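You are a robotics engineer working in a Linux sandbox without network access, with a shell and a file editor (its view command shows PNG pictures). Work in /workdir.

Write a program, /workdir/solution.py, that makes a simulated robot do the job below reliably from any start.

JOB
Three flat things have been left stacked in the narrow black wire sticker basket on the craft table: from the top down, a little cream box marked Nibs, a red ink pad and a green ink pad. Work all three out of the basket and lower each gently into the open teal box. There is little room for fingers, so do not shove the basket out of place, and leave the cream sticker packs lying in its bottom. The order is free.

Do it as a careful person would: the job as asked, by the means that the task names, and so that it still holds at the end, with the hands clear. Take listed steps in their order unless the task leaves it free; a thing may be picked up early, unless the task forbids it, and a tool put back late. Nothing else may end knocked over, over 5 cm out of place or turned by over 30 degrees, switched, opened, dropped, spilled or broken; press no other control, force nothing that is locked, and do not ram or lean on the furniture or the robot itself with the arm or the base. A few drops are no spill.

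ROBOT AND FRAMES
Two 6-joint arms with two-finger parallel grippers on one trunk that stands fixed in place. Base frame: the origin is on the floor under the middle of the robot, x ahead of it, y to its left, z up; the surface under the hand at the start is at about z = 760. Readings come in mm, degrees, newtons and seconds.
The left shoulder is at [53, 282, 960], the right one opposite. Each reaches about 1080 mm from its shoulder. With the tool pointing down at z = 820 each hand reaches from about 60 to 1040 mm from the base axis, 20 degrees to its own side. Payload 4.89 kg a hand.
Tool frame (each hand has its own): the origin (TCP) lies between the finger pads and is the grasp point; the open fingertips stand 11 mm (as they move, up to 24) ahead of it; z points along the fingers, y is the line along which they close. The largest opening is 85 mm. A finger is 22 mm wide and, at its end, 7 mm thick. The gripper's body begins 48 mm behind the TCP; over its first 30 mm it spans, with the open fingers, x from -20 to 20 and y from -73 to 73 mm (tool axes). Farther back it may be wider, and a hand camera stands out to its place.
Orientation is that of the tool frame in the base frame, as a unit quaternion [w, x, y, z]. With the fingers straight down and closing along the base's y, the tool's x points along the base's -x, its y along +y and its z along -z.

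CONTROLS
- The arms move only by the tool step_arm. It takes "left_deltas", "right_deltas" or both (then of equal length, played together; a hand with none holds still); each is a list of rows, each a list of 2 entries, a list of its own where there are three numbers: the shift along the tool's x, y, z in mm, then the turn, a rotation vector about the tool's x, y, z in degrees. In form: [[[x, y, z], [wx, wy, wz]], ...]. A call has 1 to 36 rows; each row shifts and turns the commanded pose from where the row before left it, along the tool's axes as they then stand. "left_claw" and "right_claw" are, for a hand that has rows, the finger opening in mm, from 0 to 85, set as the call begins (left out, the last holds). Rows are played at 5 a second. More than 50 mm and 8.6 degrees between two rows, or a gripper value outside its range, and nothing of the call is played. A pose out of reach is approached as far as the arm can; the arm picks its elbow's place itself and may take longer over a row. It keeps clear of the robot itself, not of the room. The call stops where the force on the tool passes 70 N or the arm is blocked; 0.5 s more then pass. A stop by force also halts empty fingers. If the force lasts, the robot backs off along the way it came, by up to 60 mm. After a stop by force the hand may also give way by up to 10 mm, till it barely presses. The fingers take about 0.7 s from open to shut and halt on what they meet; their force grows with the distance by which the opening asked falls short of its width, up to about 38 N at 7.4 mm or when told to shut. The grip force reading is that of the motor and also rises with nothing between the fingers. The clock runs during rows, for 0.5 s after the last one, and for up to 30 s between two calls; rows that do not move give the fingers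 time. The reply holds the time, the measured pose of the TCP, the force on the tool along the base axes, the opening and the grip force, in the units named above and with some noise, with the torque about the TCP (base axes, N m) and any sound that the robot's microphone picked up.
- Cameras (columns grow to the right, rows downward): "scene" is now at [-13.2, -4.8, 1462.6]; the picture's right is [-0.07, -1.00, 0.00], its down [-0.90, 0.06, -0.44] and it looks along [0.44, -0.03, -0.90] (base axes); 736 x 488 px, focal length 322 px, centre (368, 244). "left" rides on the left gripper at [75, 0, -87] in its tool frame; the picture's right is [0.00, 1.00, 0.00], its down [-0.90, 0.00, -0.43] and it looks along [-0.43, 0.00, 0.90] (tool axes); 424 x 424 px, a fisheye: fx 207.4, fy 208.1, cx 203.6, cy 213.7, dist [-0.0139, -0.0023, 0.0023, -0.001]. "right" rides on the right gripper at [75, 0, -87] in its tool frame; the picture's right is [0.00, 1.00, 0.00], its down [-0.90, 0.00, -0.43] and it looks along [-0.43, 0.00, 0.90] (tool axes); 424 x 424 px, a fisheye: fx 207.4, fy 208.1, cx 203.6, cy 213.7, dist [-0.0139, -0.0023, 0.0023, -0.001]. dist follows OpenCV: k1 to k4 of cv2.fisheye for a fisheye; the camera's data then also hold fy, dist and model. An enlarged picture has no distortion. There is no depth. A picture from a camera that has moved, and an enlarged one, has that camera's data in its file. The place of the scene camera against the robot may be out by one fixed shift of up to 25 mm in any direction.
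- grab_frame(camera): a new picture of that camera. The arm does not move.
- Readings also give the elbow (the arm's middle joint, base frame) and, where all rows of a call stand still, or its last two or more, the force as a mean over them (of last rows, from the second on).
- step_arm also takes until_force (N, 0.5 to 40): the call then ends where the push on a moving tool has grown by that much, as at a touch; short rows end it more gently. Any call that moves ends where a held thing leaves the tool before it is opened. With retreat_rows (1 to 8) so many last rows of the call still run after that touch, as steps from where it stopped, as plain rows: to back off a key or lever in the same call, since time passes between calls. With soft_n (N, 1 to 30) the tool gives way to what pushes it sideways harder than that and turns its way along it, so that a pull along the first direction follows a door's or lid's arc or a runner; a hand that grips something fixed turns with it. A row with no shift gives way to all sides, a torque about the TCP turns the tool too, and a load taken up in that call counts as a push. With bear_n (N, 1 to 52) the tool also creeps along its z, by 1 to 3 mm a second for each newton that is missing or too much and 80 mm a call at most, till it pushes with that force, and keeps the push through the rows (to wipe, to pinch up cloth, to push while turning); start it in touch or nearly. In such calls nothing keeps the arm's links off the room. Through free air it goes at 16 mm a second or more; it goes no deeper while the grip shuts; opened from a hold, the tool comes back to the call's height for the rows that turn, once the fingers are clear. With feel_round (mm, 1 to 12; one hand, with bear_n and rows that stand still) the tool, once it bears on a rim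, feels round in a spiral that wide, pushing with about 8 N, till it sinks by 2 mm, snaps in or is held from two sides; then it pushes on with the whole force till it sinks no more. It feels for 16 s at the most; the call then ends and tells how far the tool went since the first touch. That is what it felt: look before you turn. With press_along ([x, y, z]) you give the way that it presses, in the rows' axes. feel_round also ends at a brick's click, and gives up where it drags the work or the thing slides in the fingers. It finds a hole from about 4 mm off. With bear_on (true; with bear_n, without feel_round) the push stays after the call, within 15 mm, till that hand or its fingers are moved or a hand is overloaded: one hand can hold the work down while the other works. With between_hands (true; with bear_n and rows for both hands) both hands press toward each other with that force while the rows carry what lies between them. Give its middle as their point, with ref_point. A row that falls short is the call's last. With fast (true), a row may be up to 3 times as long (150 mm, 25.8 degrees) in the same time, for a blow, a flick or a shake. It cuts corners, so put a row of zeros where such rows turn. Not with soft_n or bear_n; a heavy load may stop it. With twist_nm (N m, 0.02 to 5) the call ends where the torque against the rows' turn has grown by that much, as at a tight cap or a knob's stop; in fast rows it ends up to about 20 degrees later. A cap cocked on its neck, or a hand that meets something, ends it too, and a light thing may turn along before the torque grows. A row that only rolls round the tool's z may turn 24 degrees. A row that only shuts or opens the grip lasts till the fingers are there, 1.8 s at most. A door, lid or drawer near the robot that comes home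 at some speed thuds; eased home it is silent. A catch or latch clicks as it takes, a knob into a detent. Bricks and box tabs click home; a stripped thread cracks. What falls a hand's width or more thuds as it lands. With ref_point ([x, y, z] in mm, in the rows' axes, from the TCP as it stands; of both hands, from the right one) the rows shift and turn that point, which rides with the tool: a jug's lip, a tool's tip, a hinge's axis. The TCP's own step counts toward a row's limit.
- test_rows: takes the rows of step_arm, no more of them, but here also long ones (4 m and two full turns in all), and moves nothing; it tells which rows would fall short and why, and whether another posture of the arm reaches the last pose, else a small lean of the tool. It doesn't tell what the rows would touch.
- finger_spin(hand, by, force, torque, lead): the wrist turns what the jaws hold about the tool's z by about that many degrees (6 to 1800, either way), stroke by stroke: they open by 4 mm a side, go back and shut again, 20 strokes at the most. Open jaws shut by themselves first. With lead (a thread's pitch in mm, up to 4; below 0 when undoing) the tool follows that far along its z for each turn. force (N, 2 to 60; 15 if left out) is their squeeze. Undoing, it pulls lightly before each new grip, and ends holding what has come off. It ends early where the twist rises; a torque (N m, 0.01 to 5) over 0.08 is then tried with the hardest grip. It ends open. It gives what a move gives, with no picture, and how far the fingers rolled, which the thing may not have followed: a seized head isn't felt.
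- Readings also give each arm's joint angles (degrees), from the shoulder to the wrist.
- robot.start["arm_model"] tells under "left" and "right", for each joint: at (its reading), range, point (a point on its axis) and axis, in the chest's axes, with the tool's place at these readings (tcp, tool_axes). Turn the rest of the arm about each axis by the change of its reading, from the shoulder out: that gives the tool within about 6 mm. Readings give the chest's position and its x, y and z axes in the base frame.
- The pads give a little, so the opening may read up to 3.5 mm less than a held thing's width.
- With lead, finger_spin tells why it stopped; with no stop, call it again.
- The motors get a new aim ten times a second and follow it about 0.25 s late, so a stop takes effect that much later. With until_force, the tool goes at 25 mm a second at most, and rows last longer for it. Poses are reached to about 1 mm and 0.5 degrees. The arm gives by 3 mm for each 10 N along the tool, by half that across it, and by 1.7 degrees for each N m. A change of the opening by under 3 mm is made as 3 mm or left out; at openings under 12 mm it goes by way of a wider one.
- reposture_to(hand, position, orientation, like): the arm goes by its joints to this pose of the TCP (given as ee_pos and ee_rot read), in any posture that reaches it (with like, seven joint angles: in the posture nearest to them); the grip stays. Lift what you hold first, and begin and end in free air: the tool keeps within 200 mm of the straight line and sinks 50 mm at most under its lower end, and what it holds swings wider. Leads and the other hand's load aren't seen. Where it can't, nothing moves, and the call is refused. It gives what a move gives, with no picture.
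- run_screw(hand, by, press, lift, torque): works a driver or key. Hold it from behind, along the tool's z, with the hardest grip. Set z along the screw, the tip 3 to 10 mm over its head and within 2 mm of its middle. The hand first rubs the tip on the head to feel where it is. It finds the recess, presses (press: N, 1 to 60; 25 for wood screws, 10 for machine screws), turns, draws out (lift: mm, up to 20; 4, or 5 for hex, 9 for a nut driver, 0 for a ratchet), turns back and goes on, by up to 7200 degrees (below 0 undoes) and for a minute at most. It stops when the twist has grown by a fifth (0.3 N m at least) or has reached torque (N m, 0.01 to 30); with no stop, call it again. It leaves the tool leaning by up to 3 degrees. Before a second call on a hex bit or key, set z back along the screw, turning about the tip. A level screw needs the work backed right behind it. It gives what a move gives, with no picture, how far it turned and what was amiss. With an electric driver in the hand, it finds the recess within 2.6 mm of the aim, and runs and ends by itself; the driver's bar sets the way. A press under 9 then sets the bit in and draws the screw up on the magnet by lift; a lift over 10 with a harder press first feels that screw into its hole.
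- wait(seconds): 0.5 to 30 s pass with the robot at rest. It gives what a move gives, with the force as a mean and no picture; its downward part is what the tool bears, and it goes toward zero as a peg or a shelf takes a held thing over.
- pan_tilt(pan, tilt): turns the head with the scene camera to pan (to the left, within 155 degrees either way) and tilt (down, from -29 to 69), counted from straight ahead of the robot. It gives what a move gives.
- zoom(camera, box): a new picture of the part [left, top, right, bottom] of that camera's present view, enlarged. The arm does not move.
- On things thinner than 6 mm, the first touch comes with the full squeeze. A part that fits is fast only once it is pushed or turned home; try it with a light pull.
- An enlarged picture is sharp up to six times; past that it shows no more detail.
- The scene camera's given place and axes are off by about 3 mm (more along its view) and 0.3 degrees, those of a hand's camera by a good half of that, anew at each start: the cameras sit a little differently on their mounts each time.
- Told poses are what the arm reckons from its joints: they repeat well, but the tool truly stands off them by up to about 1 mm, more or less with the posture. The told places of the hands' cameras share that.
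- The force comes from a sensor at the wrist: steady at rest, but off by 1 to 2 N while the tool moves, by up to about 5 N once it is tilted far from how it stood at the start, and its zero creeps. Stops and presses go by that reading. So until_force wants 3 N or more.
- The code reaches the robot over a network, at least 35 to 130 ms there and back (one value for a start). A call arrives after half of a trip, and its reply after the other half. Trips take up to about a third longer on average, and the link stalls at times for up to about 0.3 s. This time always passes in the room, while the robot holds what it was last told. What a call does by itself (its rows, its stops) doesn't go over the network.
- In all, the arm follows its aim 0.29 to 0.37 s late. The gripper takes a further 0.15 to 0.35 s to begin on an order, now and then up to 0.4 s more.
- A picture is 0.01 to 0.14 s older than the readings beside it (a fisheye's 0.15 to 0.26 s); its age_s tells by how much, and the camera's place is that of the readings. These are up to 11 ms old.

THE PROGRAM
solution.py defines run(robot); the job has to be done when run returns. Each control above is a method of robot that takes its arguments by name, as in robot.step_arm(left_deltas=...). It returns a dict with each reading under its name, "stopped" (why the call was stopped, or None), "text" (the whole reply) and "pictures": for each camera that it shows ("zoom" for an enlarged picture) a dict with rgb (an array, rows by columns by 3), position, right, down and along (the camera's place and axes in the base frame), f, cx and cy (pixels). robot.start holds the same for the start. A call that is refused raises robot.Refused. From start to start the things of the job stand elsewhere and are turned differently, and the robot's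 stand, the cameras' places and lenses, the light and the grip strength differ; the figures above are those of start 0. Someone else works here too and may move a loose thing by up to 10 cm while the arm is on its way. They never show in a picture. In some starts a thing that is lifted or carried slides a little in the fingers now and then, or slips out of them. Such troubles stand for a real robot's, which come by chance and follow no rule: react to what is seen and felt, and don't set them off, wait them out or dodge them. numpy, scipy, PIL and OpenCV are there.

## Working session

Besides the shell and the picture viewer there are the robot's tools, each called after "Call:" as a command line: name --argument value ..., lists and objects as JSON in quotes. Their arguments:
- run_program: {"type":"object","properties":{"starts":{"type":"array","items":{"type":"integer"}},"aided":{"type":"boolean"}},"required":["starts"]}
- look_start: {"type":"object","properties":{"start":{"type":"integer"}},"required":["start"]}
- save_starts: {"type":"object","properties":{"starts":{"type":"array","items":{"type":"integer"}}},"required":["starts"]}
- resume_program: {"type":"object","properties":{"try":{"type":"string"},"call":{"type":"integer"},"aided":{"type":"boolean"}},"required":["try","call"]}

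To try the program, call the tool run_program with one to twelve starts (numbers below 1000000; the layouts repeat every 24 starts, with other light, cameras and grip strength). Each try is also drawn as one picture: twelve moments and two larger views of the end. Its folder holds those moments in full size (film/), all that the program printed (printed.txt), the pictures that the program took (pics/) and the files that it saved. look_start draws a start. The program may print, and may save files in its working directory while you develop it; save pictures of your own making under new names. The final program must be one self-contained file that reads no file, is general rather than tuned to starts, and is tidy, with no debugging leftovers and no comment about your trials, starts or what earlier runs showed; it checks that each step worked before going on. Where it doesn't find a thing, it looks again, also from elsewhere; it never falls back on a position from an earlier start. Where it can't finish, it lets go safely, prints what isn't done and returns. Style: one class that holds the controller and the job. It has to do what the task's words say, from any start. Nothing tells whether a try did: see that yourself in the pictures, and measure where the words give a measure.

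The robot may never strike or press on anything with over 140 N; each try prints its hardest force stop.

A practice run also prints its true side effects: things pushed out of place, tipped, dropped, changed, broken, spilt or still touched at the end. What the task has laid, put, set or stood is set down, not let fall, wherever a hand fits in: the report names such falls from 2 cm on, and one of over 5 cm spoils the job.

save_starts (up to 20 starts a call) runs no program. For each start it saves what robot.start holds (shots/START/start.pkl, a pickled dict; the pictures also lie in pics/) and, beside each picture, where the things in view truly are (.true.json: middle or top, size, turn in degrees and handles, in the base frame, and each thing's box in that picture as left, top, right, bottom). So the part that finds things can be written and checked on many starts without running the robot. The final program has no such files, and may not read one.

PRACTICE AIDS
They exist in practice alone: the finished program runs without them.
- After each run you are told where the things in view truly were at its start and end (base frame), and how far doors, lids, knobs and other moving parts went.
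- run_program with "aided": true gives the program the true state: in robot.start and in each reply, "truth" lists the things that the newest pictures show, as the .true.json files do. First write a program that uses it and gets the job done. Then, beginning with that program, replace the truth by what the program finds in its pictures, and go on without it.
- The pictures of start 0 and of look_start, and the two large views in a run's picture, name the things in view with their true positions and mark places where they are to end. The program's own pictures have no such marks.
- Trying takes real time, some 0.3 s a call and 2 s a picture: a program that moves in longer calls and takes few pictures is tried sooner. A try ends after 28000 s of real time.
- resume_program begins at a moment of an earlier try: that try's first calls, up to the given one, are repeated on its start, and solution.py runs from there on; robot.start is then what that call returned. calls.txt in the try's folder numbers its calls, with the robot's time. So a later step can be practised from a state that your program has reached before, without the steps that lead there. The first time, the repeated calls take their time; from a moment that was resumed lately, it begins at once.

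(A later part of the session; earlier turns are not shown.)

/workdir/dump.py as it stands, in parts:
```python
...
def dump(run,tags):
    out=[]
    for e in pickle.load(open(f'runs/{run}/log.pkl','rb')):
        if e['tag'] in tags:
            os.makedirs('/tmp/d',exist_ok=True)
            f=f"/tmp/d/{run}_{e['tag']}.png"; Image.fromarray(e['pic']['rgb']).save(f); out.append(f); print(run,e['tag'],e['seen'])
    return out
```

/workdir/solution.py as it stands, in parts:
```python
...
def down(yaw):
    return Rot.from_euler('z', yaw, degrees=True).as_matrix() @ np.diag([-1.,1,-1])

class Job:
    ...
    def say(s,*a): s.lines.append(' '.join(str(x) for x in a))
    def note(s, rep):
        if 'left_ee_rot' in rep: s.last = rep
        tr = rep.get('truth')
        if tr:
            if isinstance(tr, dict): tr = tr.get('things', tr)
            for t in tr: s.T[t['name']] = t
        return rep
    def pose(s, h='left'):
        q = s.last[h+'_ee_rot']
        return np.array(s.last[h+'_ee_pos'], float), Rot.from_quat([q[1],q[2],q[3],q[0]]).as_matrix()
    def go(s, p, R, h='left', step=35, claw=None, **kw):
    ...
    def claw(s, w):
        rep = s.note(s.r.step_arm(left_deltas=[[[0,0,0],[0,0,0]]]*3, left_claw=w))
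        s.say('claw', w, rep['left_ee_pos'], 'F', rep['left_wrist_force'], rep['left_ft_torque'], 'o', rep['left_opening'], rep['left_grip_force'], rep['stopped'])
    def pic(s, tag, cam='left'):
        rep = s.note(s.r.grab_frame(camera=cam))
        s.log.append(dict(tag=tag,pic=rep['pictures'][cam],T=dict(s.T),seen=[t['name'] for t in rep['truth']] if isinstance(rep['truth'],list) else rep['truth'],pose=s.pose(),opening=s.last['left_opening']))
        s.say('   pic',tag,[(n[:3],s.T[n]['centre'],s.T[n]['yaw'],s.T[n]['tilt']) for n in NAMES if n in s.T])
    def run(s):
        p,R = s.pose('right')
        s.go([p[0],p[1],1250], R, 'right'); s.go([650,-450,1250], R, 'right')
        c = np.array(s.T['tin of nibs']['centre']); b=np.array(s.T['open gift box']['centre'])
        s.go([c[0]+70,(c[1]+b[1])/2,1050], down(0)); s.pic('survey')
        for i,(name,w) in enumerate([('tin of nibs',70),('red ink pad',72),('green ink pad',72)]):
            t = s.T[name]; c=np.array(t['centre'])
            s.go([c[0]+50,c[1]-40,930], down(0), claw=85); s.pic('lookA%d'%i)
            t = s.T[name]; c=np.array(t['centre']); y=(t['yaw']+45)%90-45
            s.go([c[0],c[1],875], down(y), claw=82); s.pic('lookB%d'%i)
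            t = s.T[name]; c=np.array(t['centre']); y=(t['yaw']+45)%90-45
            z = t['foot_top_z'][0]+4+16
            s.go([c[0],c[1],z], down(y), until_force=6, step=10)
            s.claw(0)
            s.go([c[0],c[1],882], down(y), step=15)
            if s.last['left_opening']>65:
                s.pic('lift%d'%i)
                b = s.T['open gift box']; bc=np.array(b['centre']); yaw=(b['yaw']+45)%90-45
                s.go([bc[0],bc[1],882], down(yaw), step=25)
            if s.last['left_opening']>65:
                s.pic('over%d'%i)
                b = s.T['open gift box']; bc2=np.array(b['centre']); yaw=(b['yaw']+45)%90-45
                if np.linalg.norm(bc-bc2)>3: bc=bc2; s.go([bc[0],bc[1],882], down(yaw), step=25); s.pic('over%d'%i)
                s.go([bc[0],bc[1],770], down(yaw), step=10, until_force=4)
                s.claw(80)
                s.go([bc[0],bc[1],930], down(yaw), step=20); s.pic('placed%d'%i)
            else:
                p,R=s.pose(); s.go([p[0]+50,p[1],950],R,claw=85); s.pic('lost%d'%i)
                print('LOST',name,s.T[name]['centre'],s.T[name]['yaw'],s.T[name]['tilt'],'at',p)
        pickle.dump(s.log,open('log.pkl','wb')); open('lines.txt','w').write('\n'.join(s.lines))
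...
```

View /workdir/m.png

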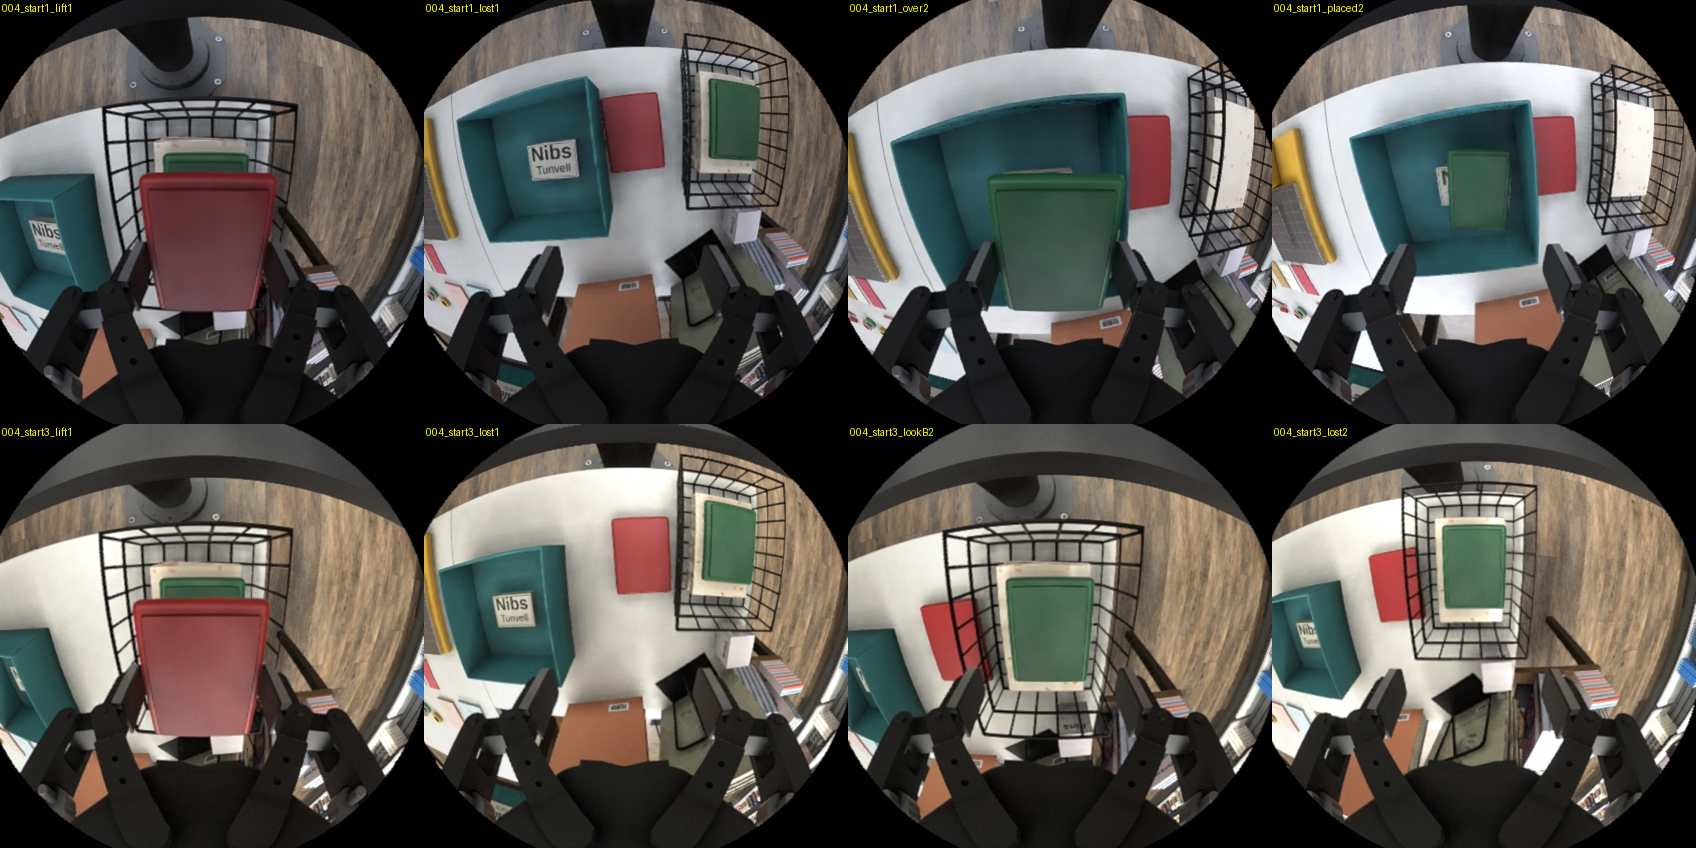

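```bash
cd /workdir; cp solution.py aided1.py; python3 - <<'EOF'
s=open('aided1.py').read()
i=s.index('    def run(s):')
s=s[:i]+'''    def rel(s,name,tag):
        rep=s.last; tr=rep.get('truth') or []
        t=[t for t in tr if t['name']==name]
        p,R=s.pose()
        s.lines.append(f"   REL {tag} t={rep['time_s']} tcp={np.round(p)} "+(f"{np.round(R.T@(np.array(t[0]['centre'])-p),1)} yaw {t[0]['yaw']} tilt {t[0]['tilt']}" if t else 'none')+f" o={rep['left_opening']} {rep['left_grip_force']} {(rep['stopped'] or '')[:60]}")
    def track(s,name,p1,R1,n,tag):
        p0,R0=s.pose()
        for k in range(1,n+1):
            s.go(p0+(np.array(p1)-p0)*k/n,R1,step=30); s.lines.pop(); s.rel(name,tag)
            if s.last['left_opening']<65: return False
        return True
    def run(s):
        p,R = s.pose('right')
        s.go([p[0],p[1],1250], R, 'right'); s.go([650,-450,1250], R, 'right')
        for i,(name,w) in enumerate([('tin of nibs',70),('red ink pad',72),('green ink pad',72)]):
            t = s.T[name]; c=np.array(t['centre'])
            s.go([c[0],c[1],875], down(0), claw=82); s.pic('lookB%d'%i)
            z = t['foot_top_z'][0]+1.5+16
            s.go([c[0],c[1],z], down(0), until_force=6, step=10)
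            s.claw(0); s.rel(name,'grip')
            bc=np.array(s.T['open gift box']['centre'])
            ok=s.track(name,[c[0],c[1],882],down(0),4,'lift') and s.track(name,[bc[0],bc[1],882],down(0),8,'carry') and s.track(name,[bc[0],bc[1],830],down(0),3,'lower')
            if ok: s.go([bc[0],bc[1],770], down(0), step=10, until_force=4); s.rel(name,'touch')
            s.claw(80); p,R=s.pose()
            s.go([p[0],p[1],930], down(0), step=20); s.pic('placed%d'%i)
        pickle.dump(s.log,open('log.pkl','wb')); open('lines.txt','w').write('\\n'.join(s.lines))
def run(robot):
    Job(robot).run()
'''
open('solution.py','w').write(s)
EOF
```

```text
(no output)
```

Call:
run_program --starts '[0,1,3,11]' --aided true

```text
start 0: the program ran to its end; ended at 72 s after 57 calls; force stops 0; side effects: none; picture: runs/005_start0/film.png
truly, at the start (base frame, mm): tin of nibs middle [370.0, 180.0, 830.0], turned 90.0 degrees; open gift box middle [449.0, -156.0, 800.0], turned 177.0 degrees; red ink pad middle [370.0, 180.0, 814.0], turned -180.0 degrees; green ink pad middle [370.0, 180.0, 799.0], turned -180.0 degrees; corner rounder lever middle [404.0, -354.0, 1082.0], turned to -0.0 degrees (shut 0.0, open 82.0); sage notebook middle [610.0, 171.0, 864.0], turned 128.0 degrees; sage notebook middle [620.0, 179.0, 864.0], turned 128.0 degrees; sage notebook middle [600.0, 164.0, 864.0], turned 128.0 degrees; corner rounder ram middle [422.0, -400.0, 987.0], slid to -0.0 (shut 0.0, open 70.0); box of push pins middle [510.0, 210.0, 787.0], turned 95.0 degrees; wire easel middle [611.0, 172.0, 825.0], turned 128.0 degrees; thick notebook middle [655.0, 15.0, 877.0], turned 100.0 degrees; corner rounder die middle [422.0, -400.0,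 872.0], slid to -0.0 (shut 0.0, open 34.0); wire basket middle [375.0, 175.0, 795.0], turned 90.0 degrees; sticker pack middle [375.0, 175.0, 785.0], turned 90.0 degrees; memo pad middle [750.0, -340.0, 764.0], turned 86.0 degrees
truly, at the end (base frame, mm): tin of nibs middle [450.0, -157.0, 772.0], turned 90.0 degrees; open gift box middle [449.0, -157.0, 800.0], turned 177.0 degrees; red ink pad middle [449.0, -157.0, 802.0], turned -180.0 degrees; green ink pad middle [449.0, -157.0, 787.0], turned 180.0 degrees; corner rounder ram middle [422.0, -400.0, 987.0], slid to -0.0 (shut 0.0, open 70.0); corner rounder die middle [422.0, -400.0, 872.0], slid to -0.0 (shut 0.0, open 34.0); corner rounder lever middle [404.0, -354.0, 1082.0], turned to -0.0 degrees (shut 0.0, open 82.0); corner rounder middle [419.0, -400.0, 869.0], turned 90.0 degrees; thick notebook middle [655.0, 15.0, 877.0], turned 100.0 degrees; eyelet setter lever middle [394.0, -584.0, 1068.0], turned to -0.0 degrees (shut 0.0, open 82.0); sage notebook middle [600.0, 164.0, 864.0], turned 128.0 degrees; sticker pack middle [375.0, 168.0, 785.0], turned 90.0 degrees; wire basket middle [375.0, 175.0, 795.0], turned 90.0 degrees; sticker pack middle [375.0, 169.0, 771.0], turned 87.0 degrees; sage notebook middle [610.0, 171.0, 864.0], turned 128.0 degrees; sage notebook middle [620.0, 179.0, 864.0], turned 128.0 degrees
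truly, parts that move: corner rounder lever turns from 0 (shut) to 82 (open) degrees: -0 at the start, -0 to -0 on the way, -0 at the end; corner rounder ram slides from 0 (shut) to 70 (open) mm: -0 at the start, -0 to -0 on the way, -0 at the end; corner rounder die slides from 0 (shut) to 34 (open) mm: -0 at the start, -0 to -0 on the way, -0 at the end; eyelet setter lever turns from 0 (shut) to 82 (open) degrees: -0 at the start, -0 to -0 on the way, -0 at the end

start 1: the program ran to its end; ended at 87 s after 71 calls; force stops 0; side effects: none; picture: runs/005_start1/film.png
truly, at the start (base frame, mm): tin of nibs middle [370.0, 130.0, 830.0], turned 90.0 degrees; open gift box middle [422.0, -86.0, 800.0], turned -94.0 degrees; red ink pad middle [370.0, 130.0, 814.0], turned -180.0 degrees; green ink pad middle [370.0, 130.0, 799.0], turned -180.0 degrees; thick notebook middle [655.0, -35.0, 877.0], turned 100.0 degrees; corner rounder lever middle [404.0, -404.0, 1082.0], turned to -0.0 degrees (shut 0.0, open 82.0); sage notebook middle [620.0, 129.0, 864.0], turned 128.0 degrees; sage notebook middle [610.0, 121.0, 864.0], turned 128.0 degrees; sage notebook middle [600.0, 114.0, 864.0], turned 128.0 degrees; box of push pins middle [510.0, 160.0, 787.0], turned 95.0 degrees; corner rounder ram middle [422.0, -450.0, 987.0], slid to -0.0 (shut 0.0, open 70.0); wire easel middle [611.0, 122.0, 825.0], turned 128.0 degrees; wire basket middle [375.0, 125.0, 795.0], turned 90.0 degrees; sticker pack middle [375.0, 125.0, 785.0], turned 90.0 degrees; corner rounder die middle [422.0, -450.0, 872.0], slid to -0.0 (shut 0.0, open 34.0); sticker pack middle [375.0, 125.0, 771.0], turned 88.0 degrees
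truly, at the end (base frame, mm): tin of nibs middle [421.0, -87.0, 772.0], turned 90.0 degrees; open gift box middle [422.0, -86.0, 800.0], turned -94.0 degrees; red ink pad middle [422.0, -86.0, 787.0], turned -180.0 degrees; green ink pad middle [422.0, -86.0, 802.0], turned -180.0 degrees; thick notebook middle [655.0, -35.0, 877.0], turned 100.0 degrees; wire basket middle [375.0, 125.0, 795.0], turned 90.0 degrees; sticker pack middle [375.0, 125.0, 785.0], turned 90.0 degrees; sticker pack middle [375.0, 125.0, 771.0], turned 88.0 degrees; sage notebook middle [600.0, 114.0, 864.0], turned 128.0 degrees; sage notebook middle [610.0, 121.0, 864.0], turned 128.0 degrees; box of push pins middle [510.0, 160.0, 787.0], turned 95.0 degrees; sage notebook middle [620.0, 129.0, 864.0], turned 128.0 degrees; corner rounder lever middle [404.0, -404.0, 1082.0], turned to -0.0 degrees (shut 0.0, open 82.0); wire easel middle [611.0, 122.0, 825.0], turned 128.0 degrees; corner rounder ram middle [422.0, -450.0, 987.0], slid to -0.0 (shut 0.0, open 70.0); eyelet setter lever middle [394.0, -634.0, 1068.0], turned to -0.0 degrees (shut 0.0, open 82.0)
truly, parts that move: corner rounder lever turns from 0 (shut) to 82 (open) degrees: -0 at the start, -0 to -0 on the way, -0 at the end; corner rounder ram slides from 0 (shut) to 70 (open) mm: -0 at the start, -0 to -0 on the way, -0 at the end; corner rounder die slides from 0 (shut) to 34 (open) mm: -0 at the start, -0 to -0 on the way, -0 at the end; eyelet setter lever turns from 0 (shut) to 82 (open) degrees: -0 at the start, -0 to -0 on the way, -0 at the end; eyelet setter ram slides from 0 (shut) to 70 (open) mm: -0 at the start, -0 to -0 on the way, -0 at the end

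start 3: the program ran to its end; ended at 92 s after 71 calls; force stops 0; side effects: none; picture: runs/005_start3/film.png
truly, at the start (base frame, mm): tin of nibs middle [320.0, 130.0, 830.0], turned 90.0 degrees; open gift box middle [412.0, -163.0, 800.0], turned 90.0 degrees; red ink pad middle [320.0, 130.0, 814.0], turned -180.0 degrees; green ink pad middle [320.0, 130.0, 799.0], turned -180.0 degrees; sage notebook middle [570.0, 129.0, 864.0], turned 128.0 degrees; sage notebook middle [560.0, 121.0, 864.0], turned 128.0 degrees; sage notebook middle [550.0, 114.0, 864.0], turned 128.0 degrees; box of push pins middle [460.0, 160.0, 787.0], turned 95.0 degrees; memo pad middle [700.0, -390.0, 764.0], turned 86.0 degrees; wire easel middle [560.0, 122.0, 825.0], turned 128.0 degrees; thick notebook middle [605.0, -35.0, 877.0], turned 100.0 degrees; corner rounder lever middle [354.0, -404.0, 1082.0], turned to -0.0 degrees (shut 0.0, open 82.0); corner rounder ram middle [372.0, -450.0, 987.0], slid to -0.0 (shut 0.0, open 70.0); memo pad middle [710.0, -500.0, 764.0], turned 89.0 degrees; wire basket middle [325.0, 125.0, 795.0], turned 90.0 degrees; sticker pack middle [325.0, 125.0, 785.0], turned 90.0 degrees
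truly, at the end (base frame, mm): tin of nibs middle [412.0, -163.0, 772.0], turned 90.0 degrees; open gift box middle [413.0, -163.0, 800.0], turned 90.0 degrees; red ink pad middle [413.0, -163.0, 787.0], turned 180.0 degrees; green ink pad middle [413.0, -163.0, 802.0], turned -180.0 degrees; thick notebook middle [605.0, -35.0, 877.0], turned 100.0 degrees; corner rounder lever middle [354.0, -404.0, 1082.0], turned to -0.0 degrees (shut 0.0, open 82.0); corner rounder ram middle [372.0, -450.0, 987.0], slid to -0.0 (shut 0.0, open 70.0); corner rounder die middle [373.0, -450.0, 872.0], slid to -0.0 (shut 0.0, open 34.0); corner rounder middle [369.0, -450.0, 869.0], turned 90.0 degrees; sage notebook middle [550.0, 114.0, 864.0], turned 128.0 degrees; sage notebook middle [560.0, 121.0, 864.0], turned 128.0 degrees; wire basket middle [325.0, 125.0, 795.0], turned 90.0 degrees; sticker pack middle [325.0, 125.0, 785.0], turned 90.0 degrees; sage notebook middle [570.0, 129.0, 864.0], turned 128.0 degrees; sticker pack middle [325.0, 125.0, 771.0], turned 88.0 degrees; wire easel middle [560.0, 122.0, 825.0], turned 128.0 degrees
truly, parts that move: corner rounder lever turns from 0 (shut) to 82 (open) degrees: -0 at the start, -0 to -0 on the way, -0 at the end; corner rounder ram slides from 0 (shut) to 70 (open) mm: -0 at the start, -0 to -0 on the way, -0 at the end; corner rounder die slides from 0 (shut) to 34 (open) mm: -0 at the start, -0 to -0 on the way, -0 at the end

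start 11: the program ran to its end; ended at 78 s after 57 calls; force stops 0; side effects: green ink pad was let fall 3 cm into its place; picture: runs/005_start11/film.png
truly, at the start (base frame, mm): tin of nibs middle [370.0, 130.0, 830.0], turned 90.0 degrees; open gift box middle [410.0, -109.0, 800.0], turned -98.0 degrees; red ink pad middle [370.0, 130.0, 814.0], turned -180.0 degrees; green ink pad middle [370.0, 130.0, 799.0], turned -180.0 degrees; sage notebook middle [620.0, 129.0, 864.0], turned 128.0 degrees; sage notebook middle [610.0, 121.0, 864.0], turned 128.0 degrees; sage notebook middle [600.0, 114.0, 864.0], turned 128.0 degrees; corner rounder lever middle [404.0, -404.0, 1082.0], turned to -0.0 degrees (shut 0.0, open 82.0); box of push pins middle [510.0, 160.0, 787.0], turned 95.0 degrees; wire easel middle [611.0, 122.0, 825.0], turned 128.0 degrees; thick notebook middle [655.0, -35.0, 877.0], turned 100.0 degrees; corner rounder ram middle [422.0, -450.0, 987.0], slid to -0.0 (shut 0.0, open 70.0); wire basket middle [375.0, 125.0, 795.0], turned 90.0 degrees; sticker pack middle [375.0, 125.0, 785.0], turned 90.0 degrees; corner rounder die middle [422.0, -450.0, 872.0], slid to -0.0 (shut 0.0, open 34.0); sticker pack middle [375.0, 125.0, 771.0], turned 88.0 degrees
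truly, at the end (base frame, mm): tin of nibs middle [410.0, -109.0, 772.0], turned 90.0 degrees; open gift box middle [410.0, -109.0, 800.0], turned -98.0 degrees; red ink pad middle [410.0, -109.0, 787.0], turned -180.0 degrees; green ink pad middle [369.0, 132.0, 799.0], turned -179.0 degrees; wire basket middle [375.0, 125.0, 795.0], turned 90.0 degrees; sticker pack middle [375.0, 125.0, 785.0], turned 90.0 degrees; sticker pack middle [375.0, 125.0, 771.0], turned 88.0 degrees; box of push pins middle [510.0, 160.0, 787.0], turned 95.0 degrees; sage notebook middle [600.0, 114.0, 864.0], turned 128.0 degrees; sage notebook middle [610.0, 121.0, 864.0], turned 128.0 degrees; sage notebook middle [620.0, 129.0, 864.0], turned 128.0 degrees; wire easel middle [611.0, 122.0, 825.0], turned 128.0 degrees; corner rounder lever middle [404.0, -404.0, 1082.0], turned to -0.0 degrees (shut 0.0, open 82.0); thick notebook middle [655.0, -35.0, 877.0], turned 100.0 degrees; corner rounder ram middle [422.0, -450.0, 987.0], slid to -0.0 (shut 0.0, open 70.0); eyelet setter lever middle [394.0, -634.0, 1068.0], turned to -0.0 degrees (shut 0.0, open 82.0)
truly, parts that move: corner rounder lever turns from 0 (shut) to 82 (open) degrees: -0 at the start, -0 to -0 on the way, -0 at the end; corner rounder ram slides from 0 (shut) to 70 (open) mm: -0 at the start, -0 to -0 on the way, -0 at the end; corner rounder die slides from 0 (shut) to 34 (open) mm: -0 at the start, -0 to -0 on the way, -0 at the end; eyelet setter lever turns from 0 (shut) to 82 (open) degrees: -0 at the start, -0 to -0 on the way, -0 at the end
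```

```bash
cd /workdir; cat > rel.py <<'EOF'
import sys,re
for r in sys.argv[1:]:
    print('==',r); out=''
    for l in open(f'runs/{r}/lines.txt'):
        if 'REL' in l:
            m=re.search(r'REL (\w+) t=([\d.]+) tcp=\[.*?\] (?:\[(.*?)\] yaw (\S+) tilt (\S+)|none) o=([\d.]+)',l)
            if m.group(1)=='grip': out+='\n'
            v=m.group(3).split() if m.group(3) else ['?']*3
            out+=f"{m.group(1)[0]}({v[0]},{v[2]},t{m.group(5)}"+('' if float(m.group(6))>69 else ' o'+m.group(6))+') '
    print(out)
EOF
python3 rel.py 005_start0 005_start1 005_start3 005_start11
```

```text
== 005_start0

g(-0.4,9.7,t0) l(-0.8,9.9,t0) l(-0.6,10.,t0) l(-0.3,10.3,t0) l(-0.8,9.6,t0) c(-0.6,9.6,t0) c(-0.7,10.4,t0) c(0.1,10.1,t0) c(-0.2,10.6,t0) c(-0.2,10.5,t0) c(-0.8,13.7,t1) c(-0.4,14.,t1) c(-0.3,13.6,t1) l(-0.1,13.6,t1) l(-0.,14.2,t1) l(0.2,13.7,t1) t(-0.6,14.,t0) 
g(0.3,10.6,t0) l(1.3,24.6,t0) l(0.9,31.5,t0 o0.0) 
g(-0.,12.,t0) l(-0.1,12.1,t0) l(-0.7,11.6,t0) l(0.1,11.,t0) l(-0.2,12.1,t0) c(-0.5,11.3,t0) c(0.1,11.6,t0) c(-1.,11.1,t0) c(-0.2,11.2,t0) c(-0.9,11.9,t0) c(-0.9,11.2,t0) c(-0.5,12.3,t0) c(-0.3,11.5,t0) l(0.2,12.,t0) l(0.1,11.9,t0) l(-0.7,11.7,t0) t(0.2,11.4,t0) 
== 005_start1

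g(0.4,10.7,t0) l(0.4,10.6,t0) l(0.5,11.1,t0) l(0.7,11.1,t1) l(0.6,10.6,t0) c(0.6,11.3,t0) c(0.,11.3,t0) c(0.7,11.4,t0) c(0.3,10.6,t0) c(0.3,10.8,t0) c(0.8,10.8,t0) c(0.1,10.5,t0) c(0.5,11.1,t0) l(0.1,10.7,t0) l(1.,11.2,t0) l(0.4,11.4,t1) t(0.7,11.3,t0) 
g(0.4,10.5,t0) l(0.2,10.8,t0) l(-0.,10.7,t1) l(0.2,10.7,t0) l(-0.,10.6,t0) c(-0.1,10.1,t0) c(0.1,11.1,t0) c(0.4,10.9,t0) c(0.4,11.1,t0) c(-0.,10.2,t0) c(0.3,10.5,t0) c(0.1,11.1,t0) c(0.1,10.2,t0) l(0.4,10.7,t0) l(0.7,11.,t1) l(0.1,11.3,t0) t(-0.,11.2,t0) 
g(-0.2,11.1,t0) l(0.1,11.3,t1) l(-0.1,11.1,t1) l(-0.4,10.4,t0) l(0.1,10.9,t1) c(-0.3,16.4,t0) c(-0.1,16.1,t1) c(-0.3,16.2,t0) c(-0.6,15.8,t0) c(-0.2,16.2,t0) c(-0.1,16.6,t1) c(-0.4,16.6,t0) c(-0.5,16.5,t0) l(-0.1,16.8,t0) l(-0.,16.3,t1) l(0.2,16.6,t0) t(0.3,16.8,t0) 
== 005_start3

g(0.3,9.4,t0) l(0.2,9.7,t1) l(0.,9.1,t1) l(-0.2,9.8,t1) l(-0.2,9.9,t1) c(-0.3,9.1,t1) c(0.,9.9,t1) c(-0.1,9.6,t1) c(-0.2,9.7,t1) c(0.2,10.1,t1) c(-0.1,9.4,t1) c(0.5,9.4,t1) c(-0.1,10.3,t1) l(0.5,10.3,t0) l(0.8,9.4,t1) l(0.7,9.9,t1) t(0.7,10.1,t0) 
g(0.1,11.5,t0) l(0.6,11.1,t1) l(0.4,10.8,t0) l(0.4,11.,t1) l(0.6,10.9,t0) c(-0.,10.6,t1) c(0.5,11.3,t1) c(-0.2,11.,t0) c(0.6,11.1,t1) c(0.7,11.2,t0) c(0.8,11.1,t1) c(0.2,11.3,t0) c(0.5,11.5,t1) l(0.6,10.9,t1) l(0.4,11.,t0) l(0.3,11.5,t1) t(-0.2,10.7,t0) 
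g(0.4,11.,t0) l(0.8,10.7,t1) l(0.4,11.1,t1) l(0.3,10.1,t0) l(0.2,10.5,t0) c(0.9,15.6,t1) c(1.1,15.3,t1) c(0.2,15.5,t1) c(0.3,15.3,t1) c(1.1,15.3,t0) c(0.3,15.1,t1) c(0.8,15.6,t1) c(0.3,16.2,t1) l(0.7,15.5,t1) l(0.1,15.5,t1) l(1.2,16.2,t1) t(0.3,15.1,t1) 
== 005_start11

g(-0.1,9.6,t0) l(-0.1,10.,t0) l(-0.4,9.3,t0) l(-0.2,9.2,t0) l(-0.2,9.6,t0) c(0.1,9.8,t0) c(-0.2,9.6,t0) c(-0.2,10.1,t0) c(0.1,9.2,t0) c(-0.7,9.,t0) c(-0.2,9.6,t0) c(-0.5,9.,t0) c(-0.3,9.1,t0) l(0.3,9.6,t0) l(-0.1,9.5,t0) l(0.,9.2,t0) t(0.3,9.2,t0) 
g(0.1,10.7,t0) l(0.1,9.9,t1) l(-0.,10.,t1) l(-0.4,10.1,t1) l(-0.1,10.1,t0) c(0.1,10.7,t0) c(0.3,10.,t0) c(0.4,10.3,t1) c(0.1,9.9,t1) c(-0.2,9.9,t1) c(0.1,10.2,t1) c(0.2,10.5,t1) c(-0.1,10.4,t0) l(-0.4,10.,t0) l(0.1,10.9,t1) l(0.2,10.2,t0) t(0.2,10.7,t0) 
g(0.2,10.7,t0) l(0.2,10.6,t0) l(0.9,46.9,t0 o61.2) 
```

```bash
cd /workdir; cp solution.py aided2.py; grep -A3 'REL grip' runs/005_start0/lines.txt | sed -n 6,9p; python3 - <<'EOF'
s=open('aided2.py').read()
i=s.index('    def run(s):')
s=s[:i]+'''    def run(s):
        p,R = s.pose('right')
        s.go([p[0],p[1],1250], R, 'right'); s.go([650,-450,1250], R, 'right')
        name='red ink pad'
        for i in range(5):
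            t = s.T[name]; c=np.array(t['centre'])
            if t['tilt']>5 or abs(c[2]-814)>3: break
            s.go([c[0],c[1],875], down(0), claw=82); s.pic('lookB%d'%i)
            s.go([c[0],c[1],810], down(0), until_force=6, step=10)
            s.claw(0); s.rel(name,'grip'); s.rel('green ink pad','x')
            ok=True
            for k in range(10):
                for z in (824,838,824):
                    s.go([c[0],c[1],z],down(0)); s.lines.pop(); s.rel(name,'R'); s.rel('green ink pad','G')
                    if s.last['left_opening']<65: ok=False; break
                if not ok: break
            if ok: s.go([c[0],c[1],805], down(0), step=10, until_force=4)
            s.claw(82); p,R=s.pose()
            s.go([p[0],p[1],875], down(0), step=20)
        pickle.dump(s.log,open('log.pkl','wb')); open('lines.txt','w').write('\\n'.join(s.lines))
def run(robot):
    Job(robot).run()
'''
open('solution.py','w').write(s)
EOF
cat > rel2.py <<'EOF'
import sys,re
for r in sys.argv[1:]:
    print('==',r); last={}
    for l in open(f'runs/{r}/lines.txt'):
        if 'REL' in l:
            m=re.search(r'REL (\w+) t=([\d.]+) tcp=\[(.*?)\] (?:\[(.*?)\] yaw (\S+) tilt (\S+)|none) o=([\d.]+)',l)
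            k=m.group(1)
            if k=='grip': print(' grip',m.group(2)); last={}; k='R'
            if k=='x': k='G'
            v=[float(x) for x in m.group(4).split()] if m.group(4) else [99]*3
            if k in last and max(abs(a-b) for a,b in zip(v,last[k]))>1.8 or float(m.group(7))<69: print('   ',k,m.group(2),m.group(3).split()[2],last.get(k),'->',v,m.group(6),m.group(7))
            last[k]=v
EOF
```

```text
   REL grip t=38.8 tcp=[370. 180. 825.] [ 0.3  0.2 10.6] yaw 180.0 tilt 0 o=72.0 37.0 
   REL lift t=39.7 tcp=[370. 180. 839.] [ 1.3 -0.8 24.6] yaw -179.0 tilt 0 o=71.5 1.4 
   REL lift t=40.8 tcp=[371. 180. 846.] [  0.9 -12.6  31.5] yaw -179.0 tilt 0 o=0.0 28.1 stopped in row 1 (left hand): the held thing left the tool; 
claw 80 [370.3, 180.8, 844.1] F [-0.8, -0.4, 0.2] [0.06, -0.11, 0.02] o 80.4 0.0 None
```

Call:
run_program --starts '[0,1,3,11]' --aided true

```text
start 0: the program ran to its end; ended at 194 s after 187 calls; force stops 0; side effects: none; picture: runs/006_start0/film.png
truly, at the start (base frame, mm): tin of nibs middle [370.0, 180.0, 830.0], turned 90.0 degrees; open gift box middle [449.0, -156.0, 800.0], turned 177.0 degrees; red ink pad middle [370.0, 180.0, 814.0], turned -180.0 degrees; green ink pad middle [370.0, 180.0, 799.0], turned -180.0 degrees; corner rounder lever middle [404.0, -354.0, 1082.0], turned to -0.0 degrees (shut 0.0, open 82.0); sage notebook middle [610.0, 171.0, 864.0], turned 128.0 degrees; sage notebook middle [620.0, 179.0, 864.0], turned 128.0 degrees; sage notebook middle [600.0, 164.0, 864.0], turned 128.0 degrees; corner rounder ram middle [422.0, -400.0, 987.0], slid to -0.0 (shut 0.0, open 70.0); box of push pins middle [510.0, 210.0, 787.0], turned 95.0 degrees; wire easel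 middle [611.0, 172.0, 825.0], turned 128.0 degrees; thick notebook middle [655.0, 15.0, 877.0], turned 100.0 degrees; corner rounder die middle [422.0, -400.0, 872.0], slid to -0.0 (shut 0.0, open 34.0); wire basket middle [375.0, 175.0, 795.0], turned 90.0 degrees; sticker pack middle [375.0, 175.0, 785.0], turned 90.0 degrees; memo pad middle [750.0, -340.0, 764.0], turned 86.0 degrees
truly, at the end (base frame, mm): tin of nibs middle [371.0, 179.0, 828.0], turned 90.0 degrees; open gift box middle [449.0, -156.0, 800.0], turned 177.0 degrees; red ink pad middle [370.0, 178.0, 813.0], turned 180.0 degrees; green ink pad middle [370.0, 178.0, 798.0], turned 180.0 degrees; wire basket middle [375.0, 175.0, 795.0], turned 90.0 degrees; sticker pack middle [376.0, 175.0, 783.0], turned 90.0 degrees; sticker pack middle [375.0, 175.0, 770.0], turned 88.0 degrees; box of push pins middle [510.0, 210.0, 787.0], turned 95.0 degrees; sage notebook middle [600.0, 164.0, 864.0], turned 128.0 degrees; sage notebook middle [610.0, 171.0, 864.0], turned 128.0 degrees; sage notebook middle [620.0, 179.0, 864.0], turned 128.0 degrees; wire easel middle [611.0, 172.0, 825.0], turned 128.0 degrees; corner rounder lever middle [404.0, -354.0, 1082.0], turned to -0.0 degrees (shut 0.0, open 82.0); thick notebook middle [655.0, 15.0, 877.0], turned 100.0 degrees; eyelet setter lever middle [394.0, -584.0, 1068.0], turned to -0.0 degrees (shut 0.0, open 82.0); corner rounder ram middle [422.0, -400.0, 987.0], slid to -0.0 (shut 0.0, open 70.0)
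truly, parts that move: corner rounder lever turns from 0 (shut) to 82 (open) degrees: -0 at the start, -0 to -0 on the way, -0 at the end; corner rounder ram slides from 0 (shut) to 70 (open) mm: -0 at the start, -0 to -0 on the way, -0 at the end; corner rounder die slides from 0 (shut) to 34 (open) mm: -0 at the start, -0 to -0 on the way, -0 at the end; eyelet setter lever turns from 0 (shut) to 82 (open) degrees: -0 at the start, -0 to -0 on the way, -0 at the end

start 1: the program ran to its end; ended at 199 s after 187 calls; force stops 3, the hardest at 75 N; side effects: none; picture: runs/006_start1/film.png
truly, at the start (base frame, mm): tin of nibs middle [370.0, 130.0, 830.0], turned 90.0 degrees; open gift box middle [422.0, -86.0, 800.0], turned -94.0 degrees; red ink pad middle [370.0, 130.0, 814.0], turned -180.0 degrees; green ink pad middle [370.0, 130.0, 799.0], turned -180.0 degrees; thick notebook middle [655.0, -35.0, 877.0], turned 100.0 degrees; corner rounder lever middle [404.0, -404.0, 1082.0], turned to -0.0 degrees (shut 0.0, open 82.0); sage notebook middle [620.0, 129.0, 864.0], turned 128.0 degrees; sage notebook middle [610.0, 121.0, 864.0], turned 128.0 degrees; sage notebook middle [600.0, 114.0, 864.0], turned 128.0 degrees; box of push pins middle [510.0, 160.0, 787.0], turned 95.0 degrees; corner rounder ram middle [422.0, -450.0, 987.0], slid to -0.0 (shut 0.0, open 70.0); wire easel middle [611.0, 122.0, 825.0], turned 128.0 degrees; wire basket middle [375.0, 125.0, 795.0], turned 90.0 degrees; sticker pack middle [375.0, 125.0, 785.0], turned 90.0 degrees; corner rounder die middle [422.0, -450.0, 872.0], slid to -0.0 (shut 0.0, open 34.0); sticker pack middle [375.0, 125.0, 771.0], turned 88.0 degrees
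truly, at the end (base frame, mm): tin of nibs middle [373.0, 127.0, 830.0], turned 90.0 degrees; open gift box middle [422.0, -86.0, 800.0], turned -94.0 degrees; red ink pad middle [372.0, 127.0, 814.0], turned 180.0 degrees; green ink pad middle [371.0, 127.0, 799.0], turned -180.0 degrees; wire basket middle [375.0, 125.0, 795.0], turned 90.0 degrees; sticker pack middle [375.0, 123.0, 785.0], turned 90.0 degrees; sticker pack middle [375.0, 124.0, 771.0], turned 87.0 degrees; box of push pins middle [510.0, 160.0, 787.0], turned 95.0 degrees; sage notebook middle [600.0, 114.0, 864.0], turned 128.0 degrees; sage notebook middle [610.0, 121.0, 864.0], turned 128.0 degrees; sage notebook middle [620.0, 129.0, 864.0], turned 128.0 degrees; wire easel middle [611.0, 122.0, 825.0], turned 128.0 degrees; corner rounder lever middle [404.0, -404.0, 1082.0], turned to -0.0 degrees (shut 0.0, open 82.0); thick notebook middle [655.0, -35.0, 877.0], turned 100.0 degrees; corner rounder ram middle [422.0, -450.0, 987.0], slid to -0.0 (shut 0.0, open 70.0); eyelet setter lever middle [394.0, -634.0, 1068.0], turned to -0.0 degrees (shut 0.0, open 82.0)
truly, parts that move: corner rounder lever turns from 0 (shut) to 82 (open) degrees: -0 at the start, -0 to -0 on the way, -0 at the end; corner rounder ram slides from 0 (shut) to 70 (open) mm: -0 at the start, -0 to -0 on the way, -0 at the end; corner rounder die slides from 0 (shut) to 34 (open) mm: -0 at the start, -0 to -0 on the way, -0 at the end; eyelet setter lever turns from 0 (shut) to 82 (open) degrees: -0 at the start, -0 to -0 on the way, -0 at the end; eyelet setter ram slides from 0 (shut) to 70 (open) mm: -0 at the start, -0 to -0 on the way, -0 at the end

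start 3: the program ran to its end; ended at 202 s after 187 calls; force stops 0; side effects: none; picture: runs/006_start3/film.png
truly, at the start (base frame, mm): tin of nibs middle [320.0, 130.0, 830.0], turned 90.0 degrees; open gift box middle [412.0, -163.0, 800.0], turned 90.0 degrees; red ink pad middle [320.0, 130.0, 814.0], turned -180.0 degrees; green ink pad middle [320.0, 130.0, 799.0], turned -180.0 degrees; sage notebook middle [570.0, 129.0, 864.0], turned 128.0 degrees; sage notebook middle [560.0, 121.0, 864.0], turned 128.0 degrees; sage notebook middle [550.0, 114.0, 864.0], turned 128.0 degrees; box of push pins middle [460.0, 160.0, 787.0], turned 95.0 degrees; memo pad middle [700.0, -390.0, 764.0], turned 86.0 degrees; wire easel middle [560.0, 122.0, 825.0], turned 128.0 degrees; thick notebook middle [605.0, -35.0, 877.0], turned 100.0 degrees; corner rounder lever middle [354.0, -404.0, 1082.0], turned to -0.0 degrees (shut 0.0, open 82.0); corner rounder ram middle [372.0, -450.0, 987.0], slid to -0.0 (shut 0.0, open 70.0); memo pad middle [710.0, -500.0, 764.0], turned 89.0 degrees; wire basket middle [325.0, 125.0, 795.0], turned 90.0 degrees; sticker pack middle [325.0, 125.0, 785.0], turned 90.0 degrees
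truly, at the end (base frame, mm): tin of nibs middle [322.0, 130.0, 830.0], turned 90.0 degrees; open gift box middle [412.0, -163.0, 800.0], turned 90.0 degrees; red ink pad middle [322.0, 130.0, 814.0], turned -180.0 degrees; green ink pad middle [322.0, 130.0, 799.0], turned -180.0 degrees; wire basket middle [325.0, 125.0, 795.0], turned 90.0 degrees; sticker pack middle [325.0, 125.0, 785.0], turned 90.0 degrees; sticker pack middle [325.0, 125.0, 771.0], turned 88.0 degrees; box of push pins middle [460.0, 160.0, 787.0], turned 95.0 degrees; sage notebook middle [550.0, 114.0, 864.0], turned 128.0 degrees; sage notebook middle [560.0, 121.0, 864.0], turned 128.0 degrees; sage notebook middle [570.0, 129.0, 864.0], turned 128.0 degrees; wire easel middle [560.0, 122.0, 825.0], turned 128.0 degrees; thick notebook middle [605.0, -35.0, 877.0], turned 100.0 degrees; corner rounder lever middle [354.0, -404.0, 1082.0], turned to -0.0 degrees (shut 0.0, open 82.0); corner rounder ram middle [372.0, -450.0, 987.0], slid to -0.0 (shut 0.0, open 70.0); eyelet setter lever middle [345.0, -634.0, 1068.0], turned to -0.0 degrees (shut 0.0, open 82.0)
truly, parts that move: corner rounder lever turns from 0 (shut) to 82 (open) degrees: -0 at the start, -0 to -0 on the way, -0 at the end; corner rounder ram slides from 0 (shut) to 70 (open) mm: -0 at the start, -0 to -0 on the way, -0 at the end; eyelet setter lever turns from 0 (shut) to 82 (open) degrees: -0 at the start, -0 to -0 on the way, -0 at the end

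start 11: the program ran to its end; ended at 206 s after 187 calls; force stops 0; side effects: none; picture: runs/006_start11/film.png
truly, at the start (base frame, mm): tin of nibs middle [370.0, 130.0, 830.0], turned 90.0 degrees; open gift box middle [410.0, -109.0, 800.0], turned -98.0 degrees; red ink pad middle [370.0, 130.0, 814.0], turned -180.0 degrees; green ink pad middle [370.0, 130.0, 799.0], turned -180.0 degrees; sage notebook middle [620.0, 129.0, 864.0], turned 128.0 degrees; sage notebook middle [610.0, 121.0, 864.0], turned 128.0 degrees; sage notebook middle [600.0, 114.0, 864.0], turned 128.0 degrees; corner rounder lever middle [404.0, -404.0, 1082.0], turned to -0.0 degrees (shut 0.0, open 82.0); box of push pins middle [510.0, 160.0, 787.0], turned 95.0 degrees; wire easel middle [611.0, 122.0, 825.0], turned 128.0 degrees; thick notebook middle [655.0, -35.0, 877.0], turned 100.0 degrees; corner rounder ram middle [422.0, -450.0, 987.0], slid to -0.0 (shut 0.0, open 70.0); wire basket middle [375.0, 125.0, 795.0], turned 90.0 degrees; sticker pack middle [375.0, 125.0, 785.0], turned 90.0 degrees; corner rounder die middle [422.0, -450.0, 872.0], slid to -0.0 (shut 0.0, open 34.0); sticker pack middle [375.0, 125.0, 771.0], turned 88.0 degrees
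truly, at the end (base frame, mm): tin of nibs middle [371.0, 131.0, 830.0], turned 90.0 degrees; open gift box middle [410.0, -109.0, 800.0], turned -98.0 degrees; red ink pad middle [371.0, 131.0, 814.0], turned -180.0 degrees; green ink pad middle [371.0, 130.0, 799.0], turned 180.0 degrees; wire basket middle [375.0, 125.0, 795.0], turned 90.0 degrees; sticker pack middle [376.0, 125.0, 785.0], turned 90.0 degrees; sticker pack middle [376.0, 125.0, 771.0], turned 88.0 degrees; box of push pins middle [510.0, 160.0, 787.0], turned 95.0 degrees; sage notebook middle [600.0, 114.0, 864.0], turned 128.0 degrees; sage notebook middle [610.0, 121.0, 864.0], turned 128.0 degrees; sage notebook middle [620.0, 129.0, 864.0], turned 128.0 degrees; wire easel middle [611.0, 122.0, 825.0], turned 128.0 degrees; corner rounder lever middle [404.0, -404.0, 1082.0], turned to -0.0 degrees (shut 0.0, open 82.0); thick notebook middle [655.0, -35.0, 877.0], turned 100.0 degrees; corner rounder ram middle [422.0, -450.0, 987.0], slid to -0.0 (shut 0.0, open 70.0); eyelet setter lever middle [394.0, -634.0, 1068.0], turned to -0.0 degrees (shut 0.0, open 82.0)
truly, parts that move: corner rounder lever turns from 0 (shut) to 82 (open) degrees: -0 at the start, -0 to -0 on the way, -0 at the end; corner rounder ram slides from 0 (shut) to 70 (open) mm: -0 at the start, -0 to -0 on the way, -0 at the end; corner rounder die slides from 0 (shut) to 34 (open) mm: -0 at the start, -0 to -0 on the way, -0 at the end; eyelet setter lever turns from 0 (shut) to 82 (open) degrees: -0 at the start, -0 to -0 on the way, -0 at the end
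```

```bash
cd /workdir; python3 rel2.py 006_start0 006_start1 006_start3 006_start11 | cut -c1-150
```

```text
== 006_start0
 grip 11.8
    R 13.5 840. [-0.5, -0.5, -4.2] -> [0.0, -0.4, 25.7] 0 71.5
    G 13.5 840. [-0.5, -0.5, 10.8] -> [0.0, -0.4, 40.7] 0 71.5
    R 14.9 833. [0.0, -0.4, 25.7] -> [-0.1, -0.7, 20.7] 0 70.0
    G 14.9 833. [0.0, -0.4, 40.7] -> [1.0, -0.6, 34.7] 0 70.0
    R 23.8 826. [-0.1, -1.1, 18.8] -> [0.4, 1.2, 15.7] 0 76.4
    G 23.8 826. [-0.1, -0.1, 33.8] -> [0.4, 1.0, 30.7] 0 76.4
    R 25.4 830. [0.4, 1.2, 15.7] -> [-0.1, -1.2, 18.9] 1 70.0
    G 25.4 830. [0.4, 1.0, 30.7] -> [-0.1, -1.1, 33.9] 1 70.0
    R 27.8 819. [0.4, -1.7, 18.7] -> [0.2, 3.9, 9.4] 0 84.8
    G 27.8 819. [0.3, -0.6, 33.7] -> [0.1, 4.7, 23.4] 0 84.8
    R 29.3 830. [0.2, 3.9, 9.4] -> [0.1, -2.1, 16.5] 6 70.8
    G 29.3 830. [0.1, 4.7, 23.4] -> [0.1, -0.4, 34.5] 1 70.8
    G 31.9 830. [0.7, 0.9, 32.1] -> [0.0, -0.4, 34.3] 1 70.8
    G 34.6 830. [0.2, 0.3, 32.1] -> [0.7, -0.3, 34.5] 1 70.8
 grip 51.3
 grip 88.8
 grip 125.4
 grip 162.7
== 006_start1
 grip 12.2
 grip 50.5
 grip 89.3
    R 91.1 839. [-0.5, 0.3, -4.3] -> [-1.3, -0.8, 24.9] 0 70.0
    G 91.1 839. [-0.6, 0.3, 10.7] -> [-1.2, 0.2, 39.9] 0 70.0
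    R 92.9 831. [-1.2, -0.7, 24.6] -> [-0.5, -0.4, 18.8] 0 70.0
    G 92.9 831. [-1.1, 0.2, 38.6] -> [0.6, 0.8, 33.8] 0 70.0
    R 105.0 835. [1.3, -1.8, 19.6] -> [-1.0, -1.7, 20.6] 0 70.0
    G 105.0 835. [1.3, -0.6, 33.6] -> [-1.0, -0.7, 35.6] 0 70.0
    G 113.3 835. [0.8, -0.4, 33.1] -> [0.3, -0.9, 35.8] 0 70.0
    R 114.2 832. [-0.6, -2.7, 20.8] -> [-0.1, -2.0, 18.9] 2 70.0
    G 114.2 832. [0.3, -0.9, 35.8] -> [0.9, -0.8, 33.9] 1 70.0
 grip 128.6
 grip 167.4
== 006_start3
 grip 12.4
 grip 51.7
 grip 90.8
 grip 130.1
 grip 169.3
== 006_start11
 grip 12.6
 grip 53.2
 grip 93.1
 grip 132.9
 grip 172.7
```

```bash
cd /workdir; python3 - <<'EOF'
s=open('aided2.py').read()
i=s.index('    def run(s):')
s=s[:i]+'''    def run(s):
        p,R = s.pose('right')
        s.go([p[0],p[1],1250], R, 'right'); s.go([650,-450,1250], R, 'right')
        def touch(x,y,z0,z1,step=3,f=3,R=down(0)):
            s.go([x,y,z0],R); w=s.note(s.r.wait(seconds=0.5)); f0=w['left_wrist_force'][2]; t0=w['time_s']
            r=s.go([x,y,z1],R,step=step,until_force=f); w=s.note(s.r.wait(seconds=0.5))
            s.say('TOUCH o',r['left_opening'],'step',step,'z',r['left_ee_pos'][2],w['left_ee_pos'][2],'dF',round(r['left_wrist_force'][2]-f0,1),round(w['left_wrist_force'][2]-f0,1),'dt',round(r['time_s']-t0,1))
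            s.go([x,y,z0],R)
        s.go([370,30,900],down(0))
        for w in (85,80,76,72,60,50,40,20,0):
            s.claw(w); touch(370,10,795,760)
        s.claw(40)
        for st in (1,2,5): touch(370,10,795,770,step=st)
        s.go([370,30,900],down(0))
        for i,(name,w) in enumerate([('tin of nibs',70),('red ink pad',72),('green ink pad',72)]):
            t = s.T[name]; c=np.array(t['centre']); b,top=t['foot_top_z']
            s.go([c[0],c[1],885], down(0), claw=40); touch(c[0],c[1],top+33,top+10)
            s.claw(82)
            for d in (1,2,3,4,5,6,8,11,13,14,15,16,17,18,19,20)[:16 if i<2 else 10]:
                s.go([c[0],c[1],top-d+16], down(0), until_force=5, step=5)
                s.claw(0); s.say('PROF',name,d,s.last['left_ee_pos'][2],s.last['left_opening'],s.last['left_wrist_force'][2]); s.claw(82)
            s.go([c[0],c[1],b+2+16], down(0)); s.claw(0); s.go([c[0],c[1],885], down(0))
            bc=np.array(s.T['open gift box']['centre'])
            s.go([bc[0],bc[1],885],down(-10)); s.go([bc[0],bc[1],770], down(-10), step=10, until_force=4)
            s.claw(80); s.go([bc[0],bc[1],930], down(-10), step=20); s.pic('placed%d'%i)
        pickle.dump(s.log,open('log.pkl','wb')); open('lines.txt','w').write('\\n'.join(s.lines))
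def run(robot):
    Job(robot).run()
'''
open('solution.py','w').write(s)
EOF
```

```text
(no output)
```

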